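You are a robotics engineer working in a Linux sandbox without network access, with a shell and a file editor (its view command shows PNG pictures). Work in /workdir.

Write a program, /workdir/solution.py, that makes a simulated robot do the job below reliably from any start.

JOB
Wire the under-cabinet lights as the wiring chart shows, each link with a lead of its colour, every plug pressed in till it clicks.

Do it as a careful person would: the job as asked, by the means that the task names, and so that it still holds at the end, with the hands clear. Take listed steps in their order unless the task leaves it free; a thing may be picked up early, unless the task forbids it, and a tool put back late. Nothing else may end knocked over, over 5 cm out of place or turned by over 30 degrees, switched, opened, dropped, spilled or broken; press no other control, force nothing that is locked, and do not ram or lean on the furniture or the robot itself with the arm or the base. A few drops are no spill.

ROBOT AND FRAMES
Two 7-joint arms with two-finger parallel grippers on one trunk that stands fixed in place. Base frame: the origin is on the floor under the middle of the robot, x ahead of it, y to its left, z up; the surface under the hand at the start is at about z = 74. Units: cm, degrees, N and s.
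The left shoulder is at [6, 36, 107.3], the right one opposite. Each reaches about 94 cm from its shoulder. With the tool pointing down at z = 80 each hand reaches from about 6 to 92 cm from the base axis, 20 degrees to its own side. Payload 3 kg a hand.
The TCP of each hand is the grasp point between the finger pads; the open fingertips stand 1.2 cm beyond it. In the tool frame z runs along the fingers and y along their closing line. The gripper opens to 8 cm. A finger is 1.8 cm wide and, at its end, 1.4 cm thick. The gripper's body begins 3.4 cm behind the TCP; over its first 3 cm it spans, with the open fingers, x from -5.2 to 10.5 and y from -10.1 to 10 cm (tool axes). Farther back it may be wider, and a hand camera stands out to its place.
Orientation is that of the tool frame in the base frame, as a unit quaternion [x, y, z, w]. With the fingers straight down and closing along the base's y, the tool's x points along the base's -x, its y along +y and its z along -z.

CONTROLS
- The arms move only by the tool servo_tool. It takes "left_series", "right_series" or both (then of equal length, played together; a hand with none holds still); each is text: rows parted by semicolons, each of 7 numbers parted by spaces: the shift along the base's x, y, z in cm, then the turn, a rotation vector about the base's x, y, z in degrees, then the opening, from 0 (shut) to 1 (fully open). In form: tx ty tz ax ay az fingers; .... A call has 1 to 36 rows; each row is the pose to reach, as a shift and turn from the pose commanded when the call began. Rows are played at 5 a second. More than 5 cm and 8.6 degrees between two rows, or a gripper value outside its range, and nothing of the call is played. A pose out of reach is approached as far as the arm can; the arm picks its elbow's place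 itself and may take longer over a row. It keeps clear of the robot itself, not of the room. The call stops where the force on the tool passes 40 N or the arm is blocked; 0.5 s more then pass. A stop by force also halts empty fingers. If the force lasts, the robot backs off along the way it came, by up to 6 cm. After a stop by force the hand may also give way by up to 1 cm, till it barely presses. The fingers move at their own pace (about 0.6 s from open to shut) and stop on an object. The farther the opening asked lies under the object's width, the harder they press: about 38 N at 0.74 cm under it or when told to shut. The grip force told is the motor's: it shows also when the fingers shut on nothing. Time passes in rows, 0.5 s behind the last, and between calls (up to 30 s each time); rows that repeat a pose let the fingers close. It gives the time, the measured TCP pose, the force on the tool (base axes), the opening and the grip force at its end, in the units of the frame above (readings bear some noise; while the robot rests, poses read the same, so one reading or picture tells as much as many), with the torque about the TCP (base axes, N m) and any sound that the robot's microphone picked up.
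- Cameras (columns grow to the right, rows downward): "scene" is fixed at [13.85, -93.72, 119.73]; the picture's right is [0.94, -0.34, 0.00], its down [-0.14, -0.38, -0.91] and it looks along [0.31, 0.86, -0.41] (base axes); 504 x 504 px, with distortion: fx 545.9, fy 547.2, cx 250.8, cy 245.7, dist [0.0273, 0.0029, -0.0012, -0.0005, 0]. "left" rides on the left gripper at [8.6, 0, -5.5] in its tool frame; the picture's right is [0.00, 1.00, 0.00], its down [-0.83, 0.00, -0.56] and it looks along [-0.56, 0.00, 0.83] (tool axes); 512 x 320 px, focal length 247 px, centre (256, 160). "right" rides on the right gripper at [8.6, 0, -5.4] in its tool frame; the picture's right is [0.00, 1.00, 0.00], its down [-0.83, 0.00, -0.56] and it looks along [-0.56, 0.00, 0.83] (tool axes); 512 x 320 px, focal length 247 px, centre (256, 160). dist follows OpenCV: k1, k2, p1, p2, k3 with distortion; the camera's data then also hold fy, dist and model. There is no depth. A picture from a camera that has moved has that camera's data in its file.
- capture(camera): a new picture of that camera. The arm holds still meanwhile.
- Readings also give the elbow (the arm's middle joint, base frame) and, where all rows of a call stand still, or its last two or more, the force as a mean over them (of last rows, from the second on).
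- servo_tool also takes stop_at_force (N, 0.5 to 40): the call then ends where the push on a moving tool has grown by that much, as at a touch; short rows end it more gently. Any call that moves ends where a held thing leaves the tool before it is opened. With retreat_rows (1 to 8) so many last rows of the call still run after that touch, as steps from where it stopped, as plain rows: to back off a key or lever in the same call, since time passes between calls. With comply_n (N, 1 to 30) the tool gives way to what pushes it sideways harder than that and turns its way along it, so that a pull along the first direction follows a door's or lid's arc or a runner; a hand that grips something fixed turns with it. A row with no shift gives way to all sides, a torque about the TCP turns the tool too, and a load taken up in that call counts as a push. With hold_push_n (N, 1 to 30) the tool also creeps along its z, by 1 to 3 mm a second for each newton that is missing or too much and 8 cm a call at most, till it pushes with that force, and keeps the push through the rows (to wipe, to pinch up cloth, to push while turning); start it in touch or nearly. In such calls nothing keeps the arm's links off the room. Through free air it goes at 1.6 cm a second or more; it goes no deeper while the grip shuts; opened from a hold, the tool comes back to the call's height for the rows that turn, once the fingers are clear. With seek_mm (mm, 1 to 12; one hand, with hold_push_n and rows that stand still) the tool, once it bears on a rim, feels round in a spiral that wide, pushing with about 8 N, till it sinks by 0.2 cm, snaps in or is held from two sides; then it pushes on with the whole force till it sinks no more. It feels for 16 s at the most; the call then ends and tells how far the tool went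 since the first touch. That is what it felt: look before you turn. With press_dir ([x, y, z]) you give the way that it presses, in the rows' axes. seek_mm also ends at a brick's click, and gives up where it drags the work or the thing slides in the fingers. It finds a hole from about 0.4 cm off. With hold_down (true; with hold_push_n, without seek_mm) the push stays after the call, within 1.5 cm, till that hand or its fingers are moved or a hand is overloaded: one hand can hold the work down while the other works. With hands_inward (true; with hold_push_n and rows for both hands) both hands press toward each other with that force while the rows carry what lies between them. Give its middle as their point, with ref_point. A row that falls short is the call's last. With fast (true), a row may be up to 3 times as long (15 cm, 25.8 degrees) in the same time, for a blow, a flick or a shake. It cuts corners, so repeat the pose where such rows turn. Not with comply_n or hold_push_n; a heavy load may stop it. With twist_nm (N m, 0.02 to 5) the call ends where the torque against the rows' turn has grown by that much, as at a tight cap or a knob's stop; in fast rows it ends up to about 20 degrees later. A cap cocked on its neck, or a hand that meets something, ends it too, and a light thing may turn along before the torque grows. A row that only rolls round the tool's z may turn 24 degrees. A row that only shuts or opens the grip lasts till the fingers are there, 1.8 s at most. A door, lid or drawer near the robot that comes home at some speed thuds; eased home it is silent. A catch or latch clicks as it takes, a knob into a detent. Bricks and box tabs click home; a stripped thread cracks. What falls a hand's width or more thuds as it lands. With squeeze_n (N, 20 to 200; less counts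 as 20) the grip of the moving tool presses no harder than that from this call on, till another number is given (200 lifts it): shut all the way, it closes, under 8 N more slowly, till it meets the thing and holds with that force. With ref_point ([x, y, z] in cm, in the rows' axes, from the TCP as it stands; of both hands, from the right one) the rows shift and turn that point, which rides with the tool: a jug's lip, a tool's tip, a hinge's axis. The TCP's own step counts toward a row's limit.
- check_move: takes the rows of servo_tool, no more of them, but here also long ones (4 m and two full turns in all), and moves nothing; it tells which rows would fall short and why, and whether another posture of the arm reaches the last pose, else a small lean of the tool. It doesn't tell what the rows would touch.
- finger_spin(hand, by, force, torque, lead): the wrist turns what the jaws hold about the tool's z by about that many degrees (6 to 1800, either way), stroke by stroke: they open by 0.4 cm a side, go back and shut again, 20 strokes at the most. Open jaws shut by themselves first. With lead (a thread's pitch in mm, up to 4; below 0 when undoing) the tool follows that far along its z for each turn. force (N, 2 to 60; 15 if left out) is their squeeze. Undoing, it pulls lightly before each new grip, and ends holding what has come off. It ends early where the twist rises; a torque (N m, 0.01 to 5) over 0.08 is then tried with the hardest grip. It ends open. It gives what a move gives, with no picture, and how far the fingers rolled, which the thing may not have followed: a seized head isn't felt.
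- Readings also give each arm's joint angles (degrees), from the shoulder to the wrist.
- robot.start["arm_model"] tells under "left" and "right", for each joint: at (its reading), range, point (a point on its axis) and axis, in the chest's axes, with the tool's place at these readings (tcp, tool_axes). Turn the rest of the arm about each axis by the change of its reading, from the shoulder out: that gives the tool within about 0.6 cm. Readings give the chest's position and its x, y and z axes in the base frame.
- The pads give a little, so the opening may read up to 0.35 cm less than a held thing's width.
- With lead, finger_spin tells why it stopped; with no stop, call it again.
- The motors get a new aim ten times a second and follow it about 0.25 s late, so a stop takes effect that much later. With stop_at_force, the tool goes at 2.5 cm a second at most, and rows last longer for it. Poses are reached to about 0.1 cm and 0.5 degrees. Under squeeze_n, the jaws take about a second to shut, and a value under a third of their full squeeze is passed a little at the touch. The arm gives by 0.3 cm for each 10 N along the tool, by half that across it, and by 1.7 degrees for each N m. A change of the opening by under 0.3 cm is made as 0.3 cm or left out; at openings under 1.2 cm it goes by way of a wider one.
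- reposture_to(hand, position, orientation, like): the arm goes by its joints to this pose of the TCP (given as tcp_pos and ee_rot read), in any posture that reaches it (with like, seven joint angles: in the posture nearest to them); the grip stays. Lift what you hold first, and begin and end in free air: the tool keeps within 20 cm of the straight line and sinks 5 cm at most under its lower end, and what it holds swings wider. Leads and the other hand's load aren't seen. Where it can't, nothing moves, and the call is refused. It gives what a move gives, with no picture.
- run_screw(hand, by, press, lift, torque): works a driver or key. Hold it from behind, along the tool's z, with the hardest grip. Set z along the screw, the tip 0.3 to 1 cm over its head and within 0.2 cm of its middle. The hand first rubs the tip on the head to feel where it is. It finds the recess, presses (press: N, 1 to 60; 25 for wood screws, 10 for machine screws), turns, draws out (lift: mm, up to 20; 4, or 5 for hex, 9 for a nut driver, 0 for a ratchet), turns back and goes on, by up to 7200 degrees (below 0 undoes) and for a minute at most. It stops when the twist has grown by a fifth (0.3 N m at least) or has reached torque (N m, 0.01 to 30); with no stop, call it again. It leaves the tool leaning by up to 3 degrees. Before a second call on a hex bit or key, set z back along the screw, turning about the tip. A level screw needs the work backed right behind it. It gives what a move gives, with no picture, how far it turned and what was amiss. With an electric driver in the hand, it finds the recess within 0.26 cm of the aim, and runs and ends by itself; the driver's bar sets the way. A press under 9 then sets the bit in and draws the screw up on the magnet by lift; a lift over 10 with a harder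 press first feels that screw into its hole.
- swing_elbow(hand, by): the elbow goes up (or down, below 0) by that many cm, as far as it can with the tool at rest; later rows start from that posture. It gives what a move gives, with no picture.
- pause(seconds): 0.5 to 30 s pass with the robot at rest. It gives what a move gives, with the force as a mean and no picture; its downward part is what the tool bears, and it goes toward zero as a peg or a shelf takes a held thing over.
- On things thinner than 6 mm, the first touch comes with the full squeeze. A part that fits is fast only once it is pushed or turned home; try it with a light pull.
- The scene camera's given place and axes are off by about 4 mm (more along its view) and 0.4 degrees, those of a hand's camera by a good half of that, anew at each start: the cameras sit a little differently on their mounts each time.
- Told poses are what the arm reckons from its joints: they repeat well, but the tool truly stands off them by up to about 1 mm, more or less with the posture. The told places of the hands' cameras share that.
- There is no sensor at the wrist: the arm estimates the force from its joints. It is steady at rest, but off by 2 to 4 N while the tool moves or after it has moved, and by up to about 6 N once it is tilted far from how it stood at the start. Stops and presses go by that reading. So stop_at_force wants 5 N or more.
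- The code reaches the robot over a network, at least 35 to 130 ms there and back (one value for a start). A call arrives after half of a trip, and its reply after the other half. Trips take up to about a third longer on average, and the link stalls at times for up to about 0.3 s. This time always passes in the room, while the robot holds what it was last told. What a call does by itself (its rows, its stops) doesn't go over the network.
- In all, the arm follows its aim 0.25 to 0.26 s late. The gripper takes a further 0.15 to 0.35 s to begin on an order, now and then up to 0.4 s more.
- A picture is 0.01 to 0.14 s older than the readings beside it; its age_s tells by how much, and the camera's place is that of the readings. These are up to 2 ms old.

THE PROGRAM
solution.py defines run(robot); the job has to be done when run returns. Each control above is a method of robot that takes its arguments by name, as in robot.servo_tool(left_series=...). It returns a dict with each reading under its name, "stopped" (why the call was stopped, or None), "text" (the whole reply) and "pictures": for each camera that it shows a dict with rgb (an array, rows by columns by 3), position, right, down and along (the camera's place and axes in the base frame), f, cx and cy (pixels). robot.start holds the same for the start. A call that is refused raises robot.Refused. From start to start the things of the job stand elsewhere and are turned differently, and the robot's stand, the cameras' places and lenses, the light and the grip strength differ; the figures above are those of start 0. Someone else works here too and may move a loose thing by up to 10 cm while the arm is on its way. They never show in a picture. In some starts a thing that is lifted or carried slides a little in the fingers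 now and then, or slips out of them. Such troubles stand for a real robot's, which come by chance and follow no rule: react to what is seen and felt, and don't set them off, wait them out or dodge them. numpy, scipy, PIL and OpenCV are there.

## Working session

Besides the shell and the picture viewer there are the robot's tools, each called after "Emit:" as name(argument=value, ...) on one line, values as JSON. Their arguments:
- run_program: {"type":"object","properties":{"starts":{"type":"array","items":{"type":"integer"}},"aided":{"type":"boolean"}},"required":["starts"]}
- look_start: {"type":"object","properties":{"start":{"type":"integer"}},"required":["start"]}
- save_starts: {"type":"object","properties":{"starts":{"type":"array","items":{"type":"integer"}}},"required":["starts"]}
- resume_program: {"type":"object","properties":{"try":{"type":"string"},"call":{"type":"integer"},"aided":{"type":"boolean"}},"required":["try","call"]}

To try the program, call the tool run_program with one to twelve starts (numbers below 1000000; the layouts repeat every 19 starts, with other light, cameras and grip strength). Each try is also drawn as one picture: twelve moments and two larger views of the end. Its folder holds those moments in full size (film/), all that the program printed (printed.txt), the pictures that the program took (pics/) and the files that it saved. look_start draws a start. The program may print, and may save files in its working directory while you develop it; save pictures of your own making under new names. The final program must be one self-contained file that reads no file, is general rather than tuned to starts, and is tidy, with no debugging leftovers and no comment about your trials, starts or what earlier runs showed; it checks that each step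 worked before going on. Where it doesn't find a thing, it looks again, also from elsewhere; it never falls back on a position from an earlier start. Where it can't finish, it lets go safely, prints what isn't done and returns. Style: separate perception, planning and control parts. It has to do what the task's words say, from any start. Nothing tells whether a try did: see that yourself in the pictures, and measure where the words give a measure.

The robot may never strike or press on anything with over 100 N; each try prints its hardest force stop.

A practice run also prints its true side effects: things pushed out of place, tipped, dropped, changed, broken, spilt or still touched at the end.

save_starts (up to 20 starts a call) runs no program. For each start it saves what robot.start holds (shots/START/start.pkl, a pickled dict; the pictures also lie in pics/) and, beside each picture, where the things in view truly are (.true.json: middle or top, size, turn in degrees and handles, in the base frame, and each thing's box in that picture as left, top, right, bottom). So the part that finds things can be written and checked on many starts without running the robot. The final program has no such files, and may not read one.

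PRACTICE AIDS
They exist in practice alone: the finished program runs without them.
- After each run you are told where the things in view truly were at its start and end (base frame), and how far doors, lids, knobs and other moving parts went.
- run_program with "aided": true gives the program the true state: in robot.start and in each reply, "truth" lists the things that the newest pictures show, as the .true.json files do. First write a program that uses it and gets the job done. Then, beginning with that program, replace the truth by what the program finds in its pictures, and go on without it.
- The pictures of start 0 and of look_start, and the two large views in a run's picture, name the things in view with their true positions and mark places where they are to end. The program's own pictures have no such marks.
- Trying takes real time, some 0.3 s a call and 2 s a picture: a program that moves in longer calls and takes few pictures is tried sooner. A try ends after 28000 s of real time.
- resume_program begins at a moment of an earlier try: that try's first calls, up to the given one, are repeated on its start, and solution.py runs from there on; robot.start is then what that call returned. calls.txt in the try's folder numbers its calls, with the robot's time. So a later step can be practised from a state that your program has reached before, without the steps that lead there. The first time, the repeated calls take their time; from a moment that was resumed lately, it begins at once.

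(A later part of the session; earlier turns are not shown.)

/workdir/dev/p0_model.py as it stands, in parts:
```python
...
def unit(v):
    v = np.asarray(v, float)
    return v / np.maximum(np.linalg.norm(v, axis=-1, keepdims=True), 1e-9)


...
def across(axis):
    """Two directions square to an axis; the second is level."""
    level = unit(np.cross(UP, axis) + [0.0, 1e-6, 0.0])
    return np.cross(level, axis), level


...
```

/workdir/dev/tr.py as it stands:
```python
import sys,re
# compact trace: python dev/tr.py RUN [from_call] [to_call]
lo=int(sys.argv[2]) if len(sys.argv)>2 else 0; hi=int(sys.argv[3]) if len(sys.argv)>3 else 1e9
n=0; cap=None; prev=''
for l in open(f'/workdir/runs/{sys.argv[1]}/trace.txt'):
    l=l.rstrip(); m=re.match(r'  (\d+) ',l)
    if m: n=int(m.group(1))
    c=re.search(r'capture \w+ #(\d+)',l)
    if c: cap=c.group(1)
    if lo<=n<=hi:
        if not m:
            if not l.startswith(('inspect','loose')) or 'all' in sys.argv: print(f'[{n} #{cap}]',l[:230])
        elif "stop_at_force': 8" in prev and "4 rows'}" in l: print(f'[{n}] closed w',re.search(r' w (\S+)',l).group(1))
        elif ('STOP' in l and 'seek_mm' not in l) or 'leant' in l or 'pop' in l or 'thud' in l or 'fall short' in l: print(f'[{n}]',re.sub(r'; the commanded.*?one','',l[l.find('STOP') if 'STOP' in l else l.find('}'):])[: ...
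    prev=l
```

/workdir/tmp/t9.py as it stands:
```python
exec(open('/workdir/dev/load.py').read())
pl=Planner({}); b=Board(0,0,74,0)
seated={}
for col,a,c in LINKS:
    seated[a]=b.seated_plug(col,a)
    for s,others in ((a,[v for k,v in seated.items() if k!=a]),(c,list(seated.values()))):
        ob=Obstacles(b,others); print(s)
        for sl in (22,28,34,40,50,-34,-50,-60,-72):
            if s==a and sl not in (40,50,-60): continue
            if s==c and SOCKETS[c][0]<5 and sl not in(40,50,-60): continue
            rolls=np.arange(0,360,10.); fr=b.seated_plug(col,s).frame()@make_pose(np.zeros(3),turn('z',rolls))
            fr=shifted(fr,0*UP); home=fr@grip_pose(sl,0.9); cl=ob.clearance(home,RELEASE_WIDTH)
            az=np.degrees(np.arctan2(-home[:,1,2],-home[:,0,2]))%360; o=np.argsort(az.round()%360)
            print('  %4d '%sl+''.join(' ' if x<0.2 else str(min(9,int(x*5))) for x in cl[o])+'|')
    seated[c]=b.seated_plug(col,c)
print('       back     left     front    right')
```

```bash
cd /workdir && python dev/st.py 010 "teth and slant>0" | grep -v "missed" ; python tmp/t9.py | grep -A9 -E "^(range|sink)" | cut -c1-60; grep -h "^free" runs/010_start*/trace.txt | cut -c1-75 | awk '!s[$0]++' | head -50
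```

```text
T 19 177 hub 1 l 3.1 sl 34 0.9 dr 165 t27/27 w 1.23 tilt 1 dx -0.08 dz -0.20 S
T 22 83 hub 2 l 4.3 sl 34 0.9 dr 165 t52/53 w 3.3 tilt None   something is in the fingers' way
T 25 192 hub 1 l 3.1 sl 34 0.9 dr 0 t1/1 w 1.22 tilt 1 dx -0.01 dz -0.01 S
T 20 245 hub 3 l 2.6 sl 42 0.9 dr 105 t57/57 w 1.25 tilt 2 dx -0.07 dz -0.13 S
T 20 372 driver OUT l 2.9 sl 42 0.9 dr 165 t27/22 w 1.22 tilt 6 dx -0.08 dz -0.19 S
T 19 234 hub 3 l 2.7 sl 50 0.9 dr 150 t43/45 w 1.23 tilt 3 dx -0.24 dz -0.07 S
T 19 274 dimmer OUT l 2.5 sl 50 0.9 dr 105 t48/47 w 1.23 tilt 0 dx 0.11 dz -0.08 sR
T 19 379 corner IN r 3.1 sl 50 0.9 dr 180 t2/47 w 1.23 tilt -1  S
T 20 411 corner IN r 2.9 sl 50 0.9 dr 180 t0/49 w 1.25 tilt -1  S
T 22 307 hub 3 l 1.9 sl 50 0.9 dr 180 t42/44 w 1.25 tilt 2 dx 0.06 dz -0.19 S
T 23 145 hub 3 l 1.8 sl 50 0.9 dr 180 t50/50 w 1.24 tilt 1 dx -0.05 dz -0.20 S
T 23 186 dimmer OUT r 1.7 sl 50 0.9 dr 105 t44/42 w 1.24 tilt 1 dx -0.02 dz -0.21 S
T 23 268 corner IN r 2.7 sl 50 0.9 dr 180 t4/53 w 1.24 tilt -1  S
T 25 381 dimmer OUT r 1.8 sl 50 0.9 dr 105 t43/41 w 1.24 tilt 1 dx -0.15 dz 0.03 S
T 25 528 corner IN r 3.2 sl 50 0.9 dr 180 t3/48 w 1.22 tilt -1  S
T 29 261 hub 3 l 1.8 sl 50 0.9 dr 180 t39/41 w 1.22 tilt 2 dx -0.21 dz -0.23 sR
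T 29 506 corner IN r 2.7 sl 50 0.9 dr 180 t3/51 w 1.22 tilt -1  S
range IN
    22           33333123333 233331        |
    28           23331  3333 13333         |
    34            3     2321 11111         |
    40                                     |
    50                                     |
   -34 333        333 1 3331 13333       33|
   -50                        3331         |
   -60                        3            |
   -72                                     |
--
sink IN
    22          133333 33333   1331        |
    28           33111 23332   133         |
    34           13     2321    31         |
    40            1             2          |
    50                                     |
   -34 333       33332  3332223333       33|
   -50           13322        1            |
   -60                                     |
   -72                                     |
--
range OUT
    22      21  133333333333333333322  2333|
    28           13333223333133333322   233|
    34            1113123333 23333331    33|
    40               3       13333331     3|
    50                        2333332      |
   -34 33333      3331111333 23333331    33|
   -50                        3333321      |
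   -60                        333331       |
   -72                        11           |
free [([-10.3, 4.0, 0.7], [0.86, -0.51, -0.01], 1, 0.99), ([-12.6, 0.2, 0.7
free [([-10.3, 4.0, 0.7], [0.86, -0.52, 0.02], -18, 0.99), ([-1.1, 2.4, 1.9
free [([-1.7, -3.8, 1.6], [-0.58, 0.5, -0.64], 49, 0.99), ([3.4, 1.7, 7.1],
free [([-1.6, -3.5, 2.1], [-0.46, -0.06, -0.89], -21, 0.99), ([2.2, 1.5, 9.
free [([-1.2, -1.8, 1.8], [-0.61, -0.36, -0.7], -10, 0.94), ([11.7, -17.9, 
free [([-1.4, 8.3, 1.6], [-0.54, 0.49, -0.68], 48, 0.99)]
free [([-1.0, 21.9, 1.6], [-0.49, 0.37, -0.79], -31, 0.97), ([9.3, 15.3, 2.
free [([-2.2, 22.0, 1.5], [-0.66, 0.33, -0.68], 48, 0.9), ([9.5, 15.5, 2.7]
free [([-1.3, -34.4, 1.4], [-0.61, 0.41, -0.68], -27, 0.87)]
free [([-7.1, -8.3, 0.7], [1.0, 0.09, 0.01], 1, 0.99), ([-6.7, -12.8, 0.7],
free [([-1.5, -3.2, 1.6], [-0.58, 0.46, -0.68], 46, 0.99), ([11.8, -6.9, 5.
free [([-2.3, -2.8, 1.4], [-0.65, 0.44, -0.62], 33, 0.99), ([9.6, -8.8, 9.3
free [([-2.0, -3.0, 1.5], [-0.61, 0.48, -0.63], 43, 0.99), ([2.1, 1.6, 10.5
free [([-2.6, -2.8, 1.4], [-0.67, 0.45, -0.59], 30, 0.99), ([9.3, -8.0, 9.8
free [([-2.4, -3.3, 1.5], [-0.68, 0.39, -0.62], 40, 0.99), ([3.9, 1.7, 6.1]
free [([-3.8, -3.6, 1.6], [-0.75, 0.36, -0.55], 47, 0.99), ([-1.1, -0.5, 1.
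free [([-3.8, -3.6, 1.6], [-0.75, 0.36, -0.55], 49, 0.99), ([-1.4, -0.2, 1.
free [([-1.5, 18.3, 1.6], [-0.56, -0.49, -0.67], 47, 0.99)]
free [([-3.8, 32.3, 1.8], [-0.51, -0.55, -0.66], 17, 0.91)]
free [([-0.6, 31.8, 2.2], [-0.48, 0.06, -0.88], 75, 0.67)]
free [([-0.7, 31.8, 2.1], [-0.37, 0.06, -0.93], -20, 0.81)]
free [([-1.3, -34.1, 1.4], [-0.64, 0.4, -0.66], -24, 0.92)]
free [([-1.4, -0.2, 1.8], [-0.6, -0.38, -0.71], 41, 0.95), ([12.2, -6.9, 6.
free [([-5.8, 5.4, 0.7], [1.0, 0.07, 0.01], 4, 0.98), ([-1.6, 3.2, 1.6], [-
free [([-5.8, 5.4, 0.8], [1.0, 0.07, 0.02], 3, 0.99), ([-3.1, 2.6, 1.6], [-
free [([-3.1, 2.6, 1.7], [-0.67, -0.44, -0.6], -43, 0.99), ([-6.1, 5.5, 0.7
free [([-3.8, 2.9, 1.5], [-0.78, -0.37, -0.51], -29, 0.99), ([-6.2, 5.8, 0.
free [([-4.1, 2.8, 1.5], [-0.79, -0.37, -0.49], -31, 0.99), ([-6.1, 5.7, 0.
free [([-1.8, -3.7, 1.7], [-0.58, 0.49, -0.66], 48, 0.99), ([-4.0, 2.7, 1.5
free [([-3.4, -3.6, 1.6], [-0.74, 0.38, -0.55], 36, 0.98), ([-4.0, 2.7, 1.6
free [([-3.2, -3.7, 1.5], [-0.74, 0.37, -0.57], 37, 0.98), ([-4.0, 2.6, 1.5
free [([-3.4, -3.8, 1.5], [-0.76, 0.37, -0.54], 37, 0.98), ([-4.0, 2.6, 1.6
free [([-3.4, -3.9, 1.5], [-0.76, 0.33, -0.56], 36, 0.98), ([-3.9, 2.6, 1.4
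free [([-3.9, -3.9, 1.5], [-0.71, 0.4, -0.58], 28, 0.98), ([-3.9, 2.7, 1.4]
free [([-2.2, 19.0, 1.5], [-0.57, -0.52, -0.63], 40, 0.98)]
free [([-1.3, 33.0, 1.9], [-0.47, -0.37, -0.81], 16, 0.84), ([10.9, 14.4, 1
free [([-0.7, 32.2, 2.2], [-0.47, 0.1, -0.88], 71, 0.75), ([10.7, 14.5, 1.8
free [([-1.6, -37.4, 0.8], [-0.46, 0.88, 0.09], -11, 0.9)]
free [([-1.6, -37.4, 0.8], [-0.44, 0.89, 0.08], -11, 0.88)]
free [([-1.6, -37.4, 0.7], [-0.45, 0.89, 0.08], -12, 0.9)]
free [([-1.6, -37.5, 0.6], [-0.44, 0.89, 0.1], -9, 0.91)]
free [([-1.5, -37.4, 0.6], [-0.45, 0.89, 0.09], -15, 0.9)]
free [([-4.1, -4.2, 1.6], [-0.7, 0.38, -0.6], 31, 0.99), ([-8.0, 1.2, 1.1],
free [([-4.1, -4.1, 1.6], [-0.72, 0.38, -0.58], 32, 0.99), ([-8.0, 1.2, 1.1
free [([-4.0, -4.1, 1.5], [-0.72, 0.37, -0.58], 33, 0.98), ([-8.0, 1.3, 1.1
free [([-4.0, -4.1, 1.5], [-0.72, 0.38, -0.58], 33, 0.97), ([-8.1, 1.3, 1.1
free [([-4.0, -4.0, 1.5], [-0.71, 0.39, -0.59], 33, 0.98), ([-8.1, 1.3, 1.1
free [([-4.0, -3.9, 1.5], [-0.71, 0.4, -0.58], 34, 0.98), ([-8.1, 1.3, 1.2]
free [([-3.9, -3.9, 1.4], [-0.7, 0.41, -0.58], 32, 0.98), ([-8.1, 1.3, 1.1]
free [([-3.9, -3.9, 1.5], [-0.7, 0.42, -0.58], 32, 0.98), ([-8.0, 1.3, 1.1]
```

```bash
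cd /workdir && cat > tmp/roll.py <<'E'
exec(open('/workdir/dev/load.py').read())
for d in sorted(glob.glob('runs/010_start*')):
    free=None; out=[]; tr=None
    lines=open(d+'/trace.txt').read().split('\n')
    for i,l in enumerate(lines):
        if l.startswith('====='): free=None; tr=None
        if l.startswith('free'): free=eval(l[5:])
        m=re.match(r'truth (.*?) \[(.*?)\] yaw (\S+) tilt (\S+) .* mine az (\S+) tilt (\S+)',l)
        if m and free and tr is None and 'blue' not in m[1]:
            Y=np.radians(float(m[3])); az,ti=np.radians(float(m[5])),np.radians(float(m[6]))
            if abs(float(m[4])-float(m[6]))>8 or float(m[4])>70: continue
            a=np.array([np.cos(az)*np.sin(ti),np.sin(az)*np.sin(ti),-np.cos(ti)])
            x=unit([np.cos(Y),np.sin(Y),-(np.cos(Y)*a[0]+np.sin(Y)*a[1])/a[2]]); st,lv=across(a)
            r=np.degrees(np.arctan2(-x@st,x@lv)); f=min(free,key=lambda f:np.linalg.norm(np.array(f[1])-a))
            tr=(r+45)%90-45; w=None; dr=None
            for k in lines[i+1:i+40]:
                if k.startswith('====='): break
                t=re.match(r'transfer .* slant (\S+) .* droll (\S+)',k)
                if t: dr=t[1],t[2]
                t=re.search(r"4 rows'}.* w (\S+)",k)
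                if t and w is None: w=t[1]
            out.append(f'az{np.degrees(az):.0f} t{np.degrees(ti):.0f} true {tr:.0f} mine {(f[2]+45)%90-45:.0f} {dr} w {w}')
    print(d); print('\n'.join('   '+o for o in out[:9]))
E
python tmp/roll.py
```

```text
runs/010_start19
   az-140 t42 true 41 mine 28 ('-42', '0') w 8.01
   az-170 t41 true -22 mine -26 ('-34', '30') w 7.98
   az139 t50 true -40 mine -41 ('-34', '90') w 8.01
   az-172 t27 true -22 mine -21 ('34', '165') w 8.01
   az-149 t45 true -4 mine -10 ('50', '150') w 8.01
   az138 t47 true -36 mine -42 ('50', '105') w 8.01
   az143 t38 true -36 mine -31 ('-34', '0') w 7.95
   az153 t47 true -45 mine -42 ('-42', '75') w 8.01
runs/010_start20
   az-153 t46 true 10 mine 1 ('-34', '15') w 8.02
   az142 t47 true -44 mine -44 ('-42', '75') w 7.98
   az146 t52 true 33 mine 33 ('-42', '60') w 8.02
   az142 t51 true 42 mine 43 ('-42', '75') w 8.02
   az146 t54 true 28 mine 30 ('-34', '60') w 8.02
   az150 t52 true 39 mine 40 ('-42', '60') w 8.02
   az154 t56 true -45 mine -43 ('50', '120') w 8.02
   az154 t57 true -42 mine -41 ('42', '105') w 7.98
   az-139 t48 true -43 mine -43 ('-60', '15') w 8.02
runs/010_start22
   az-140 t51 true 43 mine 38 ('-34', '0') w 8.0
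   az-147 t54 true -42 mine -44 ('34', '165') w 8.0
   az-146 t53 true -42 mine -43 ('-34', '75') w 7.97
   az-155 t60 true -31 mine -29 ('-42', '45') w 8.0
   az-155 t61 true -31 mine -31 None w None
   az140 t49 true -40 mine -42 ('-34', '90') w 8.0
   az153 t56 true 35 mine 36 ('-42', '60') w 8.0
   az153 t56 true 35 mine 37 ('34', '120') w 8.0
   az154 t58 true 34 mine 37 ('-42', '60') w 8.0
runs/010_start23
   az-137 t51 true -41 mine -43 ('-42', '15') w 8.0
   az141 t51 true -40 mine -42 ('-42', '90') w 8.0
   az-131 t50 true 41 mine 32 ('50', '180') w 7.96
   az140 t41 true -42 mine -44 ('50', '105') w 7.96
   az-138 t52 true 35 mine 20 ('-60', '0') w 8.0
runs/010_start25
   az143 t51 true 44 mine -44 ('-42', '75') w 8.0
   az141 t61 true 9 mine 20 ('-42', '45') w 8.0
   az141 t51 true 40 mine 41 ('-42', '75') w 7.96
   az126 t67 true 4 mine 8 None w None
   az126 t67 true 4 mine 8 None w None
   az135 t49 true 42 mine 44 ('-42', '75') w 7.96
   az-31 t2 true -1 mine -3 ('34', '0') w 8.0
   az165 t36 true -4 mine -5 ('-42', '0') w 7.98
   az-152 t53 true 31 mine 33 ('-50', '15') w 8.0
runs/010_start29
   az143 t50 true -40 mine -40 ('-42', '90') w 7.99
   az150 t51 true 39 mine 42 ('-34', '75') w 7.99
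   az155 t56 true 36 mine 37 ('-42', '60') w 7.96
   az156 t56 true 35 mine 38 ('-42', '60') w 7.96
   az156 t55 true 39 mine 41 ('-42', '60') w 7.99
   az-151 t40 true 24 mine 19 ('50', '180') w 7.96
   az-176 t64 true 20 mine 21 None w None
   az-176 t63 true 19 mine 20 None w None
   az-176 t64 true 20 mine 22 None w None
```

```bash
cd /workdir && ls shots | tr '\n' ' '; ls shots/11 shots/11/pics; python - <<'E'
import json,glob
for s in range(19):
    T={}
    for f in glob.glob(f'shots/{s}/pics/*.true.json'):
        d=json.load(open(f)); d=d if isinstance(d,list) else d.get('things',d)
        for t in d: T[t['name']]=t
    if s==0: print(list(T)); print([t for n,t in T.items() if 'plug' in n][0])
    print(s,[ (n[:12],[round(v) for v in t['centre'][:2]],round(t.get('yaw',0))) for n,t in T.items() if ('plug' in n and n.endswith(('1','a','A'))) or 'board' in n][:8])
E
python dev/tr.py 010_start25 385 505 | cut -c1-200 | head -40; grep -n "meet" runs/010_start25/trace.txt | head -5 | cut -c1-400
```

```text
0 1 10 11 12 13 14 15 16 17 18 2 3 4 5 6 7 8 9 shots/11:
pics
start.pkl

shots/11/pics:
000_left.json
000_left.png
000_left.true.json
000_right.json
000_right.png
000_right.true.json
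000_scene.json
000_scene.png
000_scene.true.json
['black link lead', 'black barrel plug', 'red link lead', 'red barrel plug', 'white link lead', 'white barrel plug', 'blue link lead']
{'name': 'black barrel plug', 'centre': [39.8, 21.6, 74.6], 'size': [1.3, 1.3, 4.8], 'yaw': -54.0, 'tilt': 90, 'foot_top_z': [74.0, 75.3]}
0 []
1 []
2 []
3 []
4 []
5 []
6 []
7 []
8 []
9 []
10 []
11 []
12 []
13 []
14 []
15 []
16 []
17 []
18 []
[385] closed w 1.24
[388 #100] seek 0.0 [-0.1  -0.03 -2.94] radial 0.12 True
[391 #100] ===== ('black', 'driver OUT', 'dimmer IN') False
[393] } right hand would fall short: row 4, 5, 6, 7, 8, 9, 10, 11, 12 (row 4: the arm would meet the other arm; short by 6.7 cm and 0.0 degrees; another posture of the arm reac
[393 #100] SETBACK no way is found to bring the plug to its socket
[394 #101] ===== ('black', 'driver OUT', 'dimmer IN') True
[412] } right hand would fall short: row 4, 5, 6, 7, 8, 9, 10, 11, 12 (row 4: the arm would meet the other arm; short by 6.9 cm and 0.0 degrees; another posture of the arm reac
[412 #105] SETBACK no way is found to bring the plug to its socket
[413 #106] ===== ('black', 'driver OUT', 'dimmer IN') True
[445 #116] free [([-14.1, 28.6, 0.6], [0.93, 0.36, -0.08], -1, 0.92), ([-15.6, 32.7, 0.6], [0.93, 0.37, -0.07], 13, 0.92), ([4.6, 7.2, 1.0], [0.59, -0.74, -0.32], -32, 0.0)]
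[450 #117] free []
[455 #118] free []
[455 #118] SETBACK no loose black lead is to be seen
[456 #119] ===== ('black', 'driver OUT', 'dimmer IN') True
[474] } right hand would fall short: row 4, 5, 6, 7, 8, 9, 10, 11, 12 (row 4: the arm would meet the other arm; short by 6.9 cm and 0.0 degrees; another posture of the arm reac
[474 #123] SETBACK no way is found to bring the plug to its socket
[475 #124] ===== ('black', 'driver OUT', 'dimmer IN') True
[493] } right hand would fall short: row 4, 5, 6, 7, 8, 9, 10, 11, 12 (row 4: the arm would meet the other arm; short by 8.0 cm and 0.0 degrees; another posture of the arm reac
[493 #128] SETBACK no way is found to bring the plug to its socket
[494 #129] ===== ('blue', 'corner IN', 'range OUT') False
[496] } right hand would fall short: row 10, 11, 12 (row 10: joint 7 at its end (1 is at the shoulder); short by 0.1 cm and 21.0 degrees; another posture of the arm reaches the
[498] } right hand would fall short: row 10, 11, 12 (row 10: joint 7 at its end (1 is at the shoulder); short by 0.2 cm and 27.0 degrees; another posture of the arm reaches the
[500] } right hand would fall short: row 10, 11, 12 (row 10: joint 7 at its end (1 is at the shoulder); short by 0.1 cm and 13.0 degrees; another posture of the arm reaches the
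[502 #129] transfer right 2.58 slant -58 offset -0.93 droll 0 grasp z [ 0.48 -0.23 -0.85] end z [ 0.73 -0.42 -0.53] 74
[504 #130] hover [-0.2   0.03 -0.  ] [-0.   -0.01  0.  ] 0.94 0.94 1.0
[504 #130] truth white barrel plug [53.8, -4.2, 79.3] yaw 81.0 tilt 3 | err [-12.96  -3.67  -4.56] mine az -26 tilt 90
504:  393 check_move {'right_series': '12 rows'} right hand would fall short: row 4, 5, 6, 7, 8, 9, 10, 11, 12 (row 4: the arm would meet the other arm; short by 6.7 cm and 0.0 degrees; another posture of the arm reaches the last pose)
526:  412 check_move {'right_series': '12 rows'} right hand would fall short: row 4, 5, 6, 7, 8, 9, 10, 11, 12 (row 4: the arm would meet the other arm; short by 6.9 cm and 0.0 degrees; another posture of the arm reaches the last pose)
597:  474 check_move {'right_series': '12 rows'} right hand would fall short: row 4, 5, 6, 7, 8, 9, 10, 11, 12 (row 4: the arm would meet the other arm; short by 6.9 cm and 0.0 degrees; another posture of the arm reaches the last pose)
619:  493 check_move {'right_series': '12 rows'} right hand would fall short: row 4, 5, 6, 7, 8, 9, 10, 11, 12 (row 4: the arm would meet the other arm; short by 8.0 cm and 0.0 degrees; another posture of the arm reaches the last pose)
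867:  690 check_move {'right_series': '12 rows'} right hand would fall short: row 4, 5, 6, 7, 8, 9, 10, 11, 12 (row 4: the arm would meet the other arm; short by 6.9 cm and 0.0 degrees; another posture of the arm reaches the last pose)
```

```bash
cd /workdir && for s in 19 23 25; do grep -h "^inspect" runs/010_start$s/trace.txt | head -12 | cut -c9-60 | tr '\n' ';'; echo; done; grep -n -B1 -A1 "REFUSED" runs/010_start*/trace.txt | grep REFUSED | cut -c1-330 | awk -F'REFUSED' '{print $1, substr($2,length($2)-130)}' | head; for s in 19 23; do grep -o "t=[0-9]*/[0-9]*" runs/010_start$s/trace.txt | tail -1; done; python dev/tr.py 010_start22 83 112 | cut -c1-220; grep -A12 "^  8[5-6] " runs/010_start22/trace.txt | grep servo | cut -c1-230 | head -5
```

```text
hub 2 0.87 3.6 [-0.15 -0.02  0.17];range IN 0.61 1.2 [-0.09 -0.02  0.24];hub 1 0.93 4.0 [-0.13  0.1   0.2 ];sink IN 0.64 1.3 [-0.13  0.17  0.24];hub 3 0.85 3.8 [-0.02 -0.05  0.1 ];nook IN 0.1 0.1 [-0.05  0.08  0.14];dimmer OUT 0.98 5.0 [0.04 0.09 0.14];hub IN 0.97 5.0 [0.   0.02 0.  ];driver OUT 0.09 0.1 [ 0.12  0.43 -0.16];dimmer IN 0.98 3.0 [0.   0.05 0.09];corner IN 0.93 3.0 [0.09 0.03 0.1 ];range OUT 0.77 4.0 [-0.11  0.02  0.48];
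hub 2 0.83 3.6 [-0.15  0.05  0.16];range IN 0.58 1.2 [-0.2  -0.09  0.44];hub 1 0.91 4.0 [-0.06  0.08  0.14];sink IN 0.56 1.2 [-0.17  0.32  0.33];hub 3 0.85 3.8 [-0.02 -0.02  0.05];nook IN 0.1 0.1 [-0.25  0.17  0.22];dimmer OUT 0.89 5.0 [0.03 0.17 0.16];hub IN 0.94 4.8 [-0.02  0.07  0.02];driver OUT 0.09 0.1 [-0.05  0.35 -0.19];dimmer IN 0.9 3.0 [0.11 0.08 0.1 ];corner IN 0.82 3.0 [ 0.23 -0.08 -0.04];range OUT 0.81 4.0 [ 0.18 -0.12  0.2 ];
hub 2 0.74 3.6 [0.01 0.07 0.21];hub 1 -0.01 4.0 [ 0.09 -0.11 -0.31];sink IN 0.73 1.2 [0.04 0.21 0.24];hub 2 0.85 3.6 [0.06 0.03 0.14];sink IN 0.62 1.2 [0.03 0.25 0.29];hub 1 0.89 4.0 [0.06 0.07 0.1 ];hub 3 0.83 3.8 [ 0.03  0.03 -0.03];nook IN 0.1 0.1 [-0.23  0.18  0.01];dimmer OUT 0.96 5.0 [0.05 0.13 0.19];hub IN 0.93 4.8 [0.09 0.07 0.01];corner IN 0.78 3.0 [ 0.3  -0.06 -0.21];range OUT 0.67 4.0 [ 0.48 -0.16 -0.15];
runs/010_start19/trace.txt:459:   ], 'orientation': [0.9, 0.1, 0.4, -0.0], 'like': [75.1, 47.3, -6.3, 58.6, -47.2, 74.8, -82.1]} it found no way there; nothing moved
runs/010_start22/trace.txt:1391:   , 'orientation': [0.4, 0.9, -0.0, 0.0], 'like': [100.9, 41.8, -99.2, 121.2, 41.2, 69.5, 33.7]} it found no way there; nothing moved
runs/010_start25/trace.txt:1235:   'orientation': [0.0, 1.0, 0.0, -0.2], 'like': [-105.9, 46.4, 110.9, 128.5, -35.3, 99.2, 21.2]} it found no way there; nothing moved
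runs/010_start25/trace.txt:1346:   2.0], 'orientation': [0.4, 0.9, 0.0, 0.0], 'like': [-45.0, -25.0, 0.0, 140.0, 0.0, 60.0, 0.0]} it found no way there; nothing moved
runs/010_start29/trace.txt:103:   .0], 'orientation': [0.5, 0.9, -0.0, 0.0], 'like': [23.9, 10.5, 8.5, 107.7, 0.4, 58.4, -28.4]} it found no way there; nothing moved
t=996/1672
t=730/1137
[84 #22] hover [-0.02 -0.02  0.05] [ 0.01  0.01 -0.01] 0.99 0.99 1.0
[84 #22] truth white barrel plug [62.1, 3.6, 75.6] yaw 90.0 tilt 52 | err [ 0.07 -0.    0.2 ] mine az -147 tilt 53
[86] STOP stopped in row 6 (left hand): the force on the tool changed by as much as was asked; the commanded pose now lies on the row's line, as far along as the tool got
[87] closed w 3.3
[89 #22] SETBACK something is in the fingers' way
[90 #23] ===== ('white', 'hub 2', 'range IN') True
[100 #27] free [([-3.1, 2.6, 1.7], [-0.67, -0.44, -0.6], -43, 0.99), ([-6.1, 5.5, 0.7], [1.0, 0.09, 0.01], 3, 0.98), ([-6.0, 9.9, 0.7], [1.0, 0.05, 0.04], -5, 0.95), ([1.8, -2.6, 10.9], [-0.81, 0.18, 0.56], 0, 0.31), ([-
[100 #27] truth white barrel plug [62.1, 3.6, 75.6] yaw 90.0 tilt 52 | err [0.09 0.   0.19] mine az -146 tilt 53
[103 #27] transfer left 4.47 slant -34 offset -0.9 droll 75 grasp z [-0.15 -0.46 -0.88] end z [ 0.56  0.   -0.83] 24
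[105 #28] hover [ 0.02  0.02 -0.05] [ 0.01  0.   -0.01] 0.93 0.71 1.0
[105 #28] truth white barrel plug [62.1, 3.6, 75.6] yaw 90.0 tilt 52 | err [0.11 0.02 0.14] mine az -146 tilt 52
[107] STOP stopped in row 6 (left hand): the force on the tool changed by as much as was asked; the commanded pose now lies on the row's line, as far along as the tool got
[108] closed w 3.3
[110 #28] SETBACK something is in the fingers' way
[111 #29] ===== ('white', 'hub 2', 'range IN') True
  85 servo_tool {'left_series': '4 rows'} t=163/218 [61.11, 5.04, 79.48] w 2.75 F [1.4, 2.9, 0.9] q [-16, 50, 42, 109, -6, 32, 31] 
  86 servo_tool {'left_series': '6 rows', 'stop_at_force': 8} t=165/222 [61.95, 4.31, 77.43] w 2.75 F [3.4, 1.7, 1.9] q [-13, 53, 40, 105, -7, 32, 31] STOP stopped in row 6 (left hand): the force on the tool changed by as much as 
  87 servo_tool {'left_series': '4 rows'} t=166/226 [61.82, 4.18, 77.57] w 3.3 F [4.9, 0.5, 4.7] q [-13, 53, 40, 106, -7, 31, 31] 
  88 servo_tool {'left_series': '5 rows', 'stop_at_force': 12} t=169/229 [59.85, 6.19, 82.71] w 3.36 F [1.5, 0.1, -1.4] q [-20, 45, 45, 114, -4, 33, 30] 
  89 servo_tool {'left_series': '7 rows'} t=171/231 [58.0, 6.22, 105.91] w 3.36 F [1.8, 1.3, -1.0] q [-38, 19, 67, 113, 12, 56, 31] 
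```

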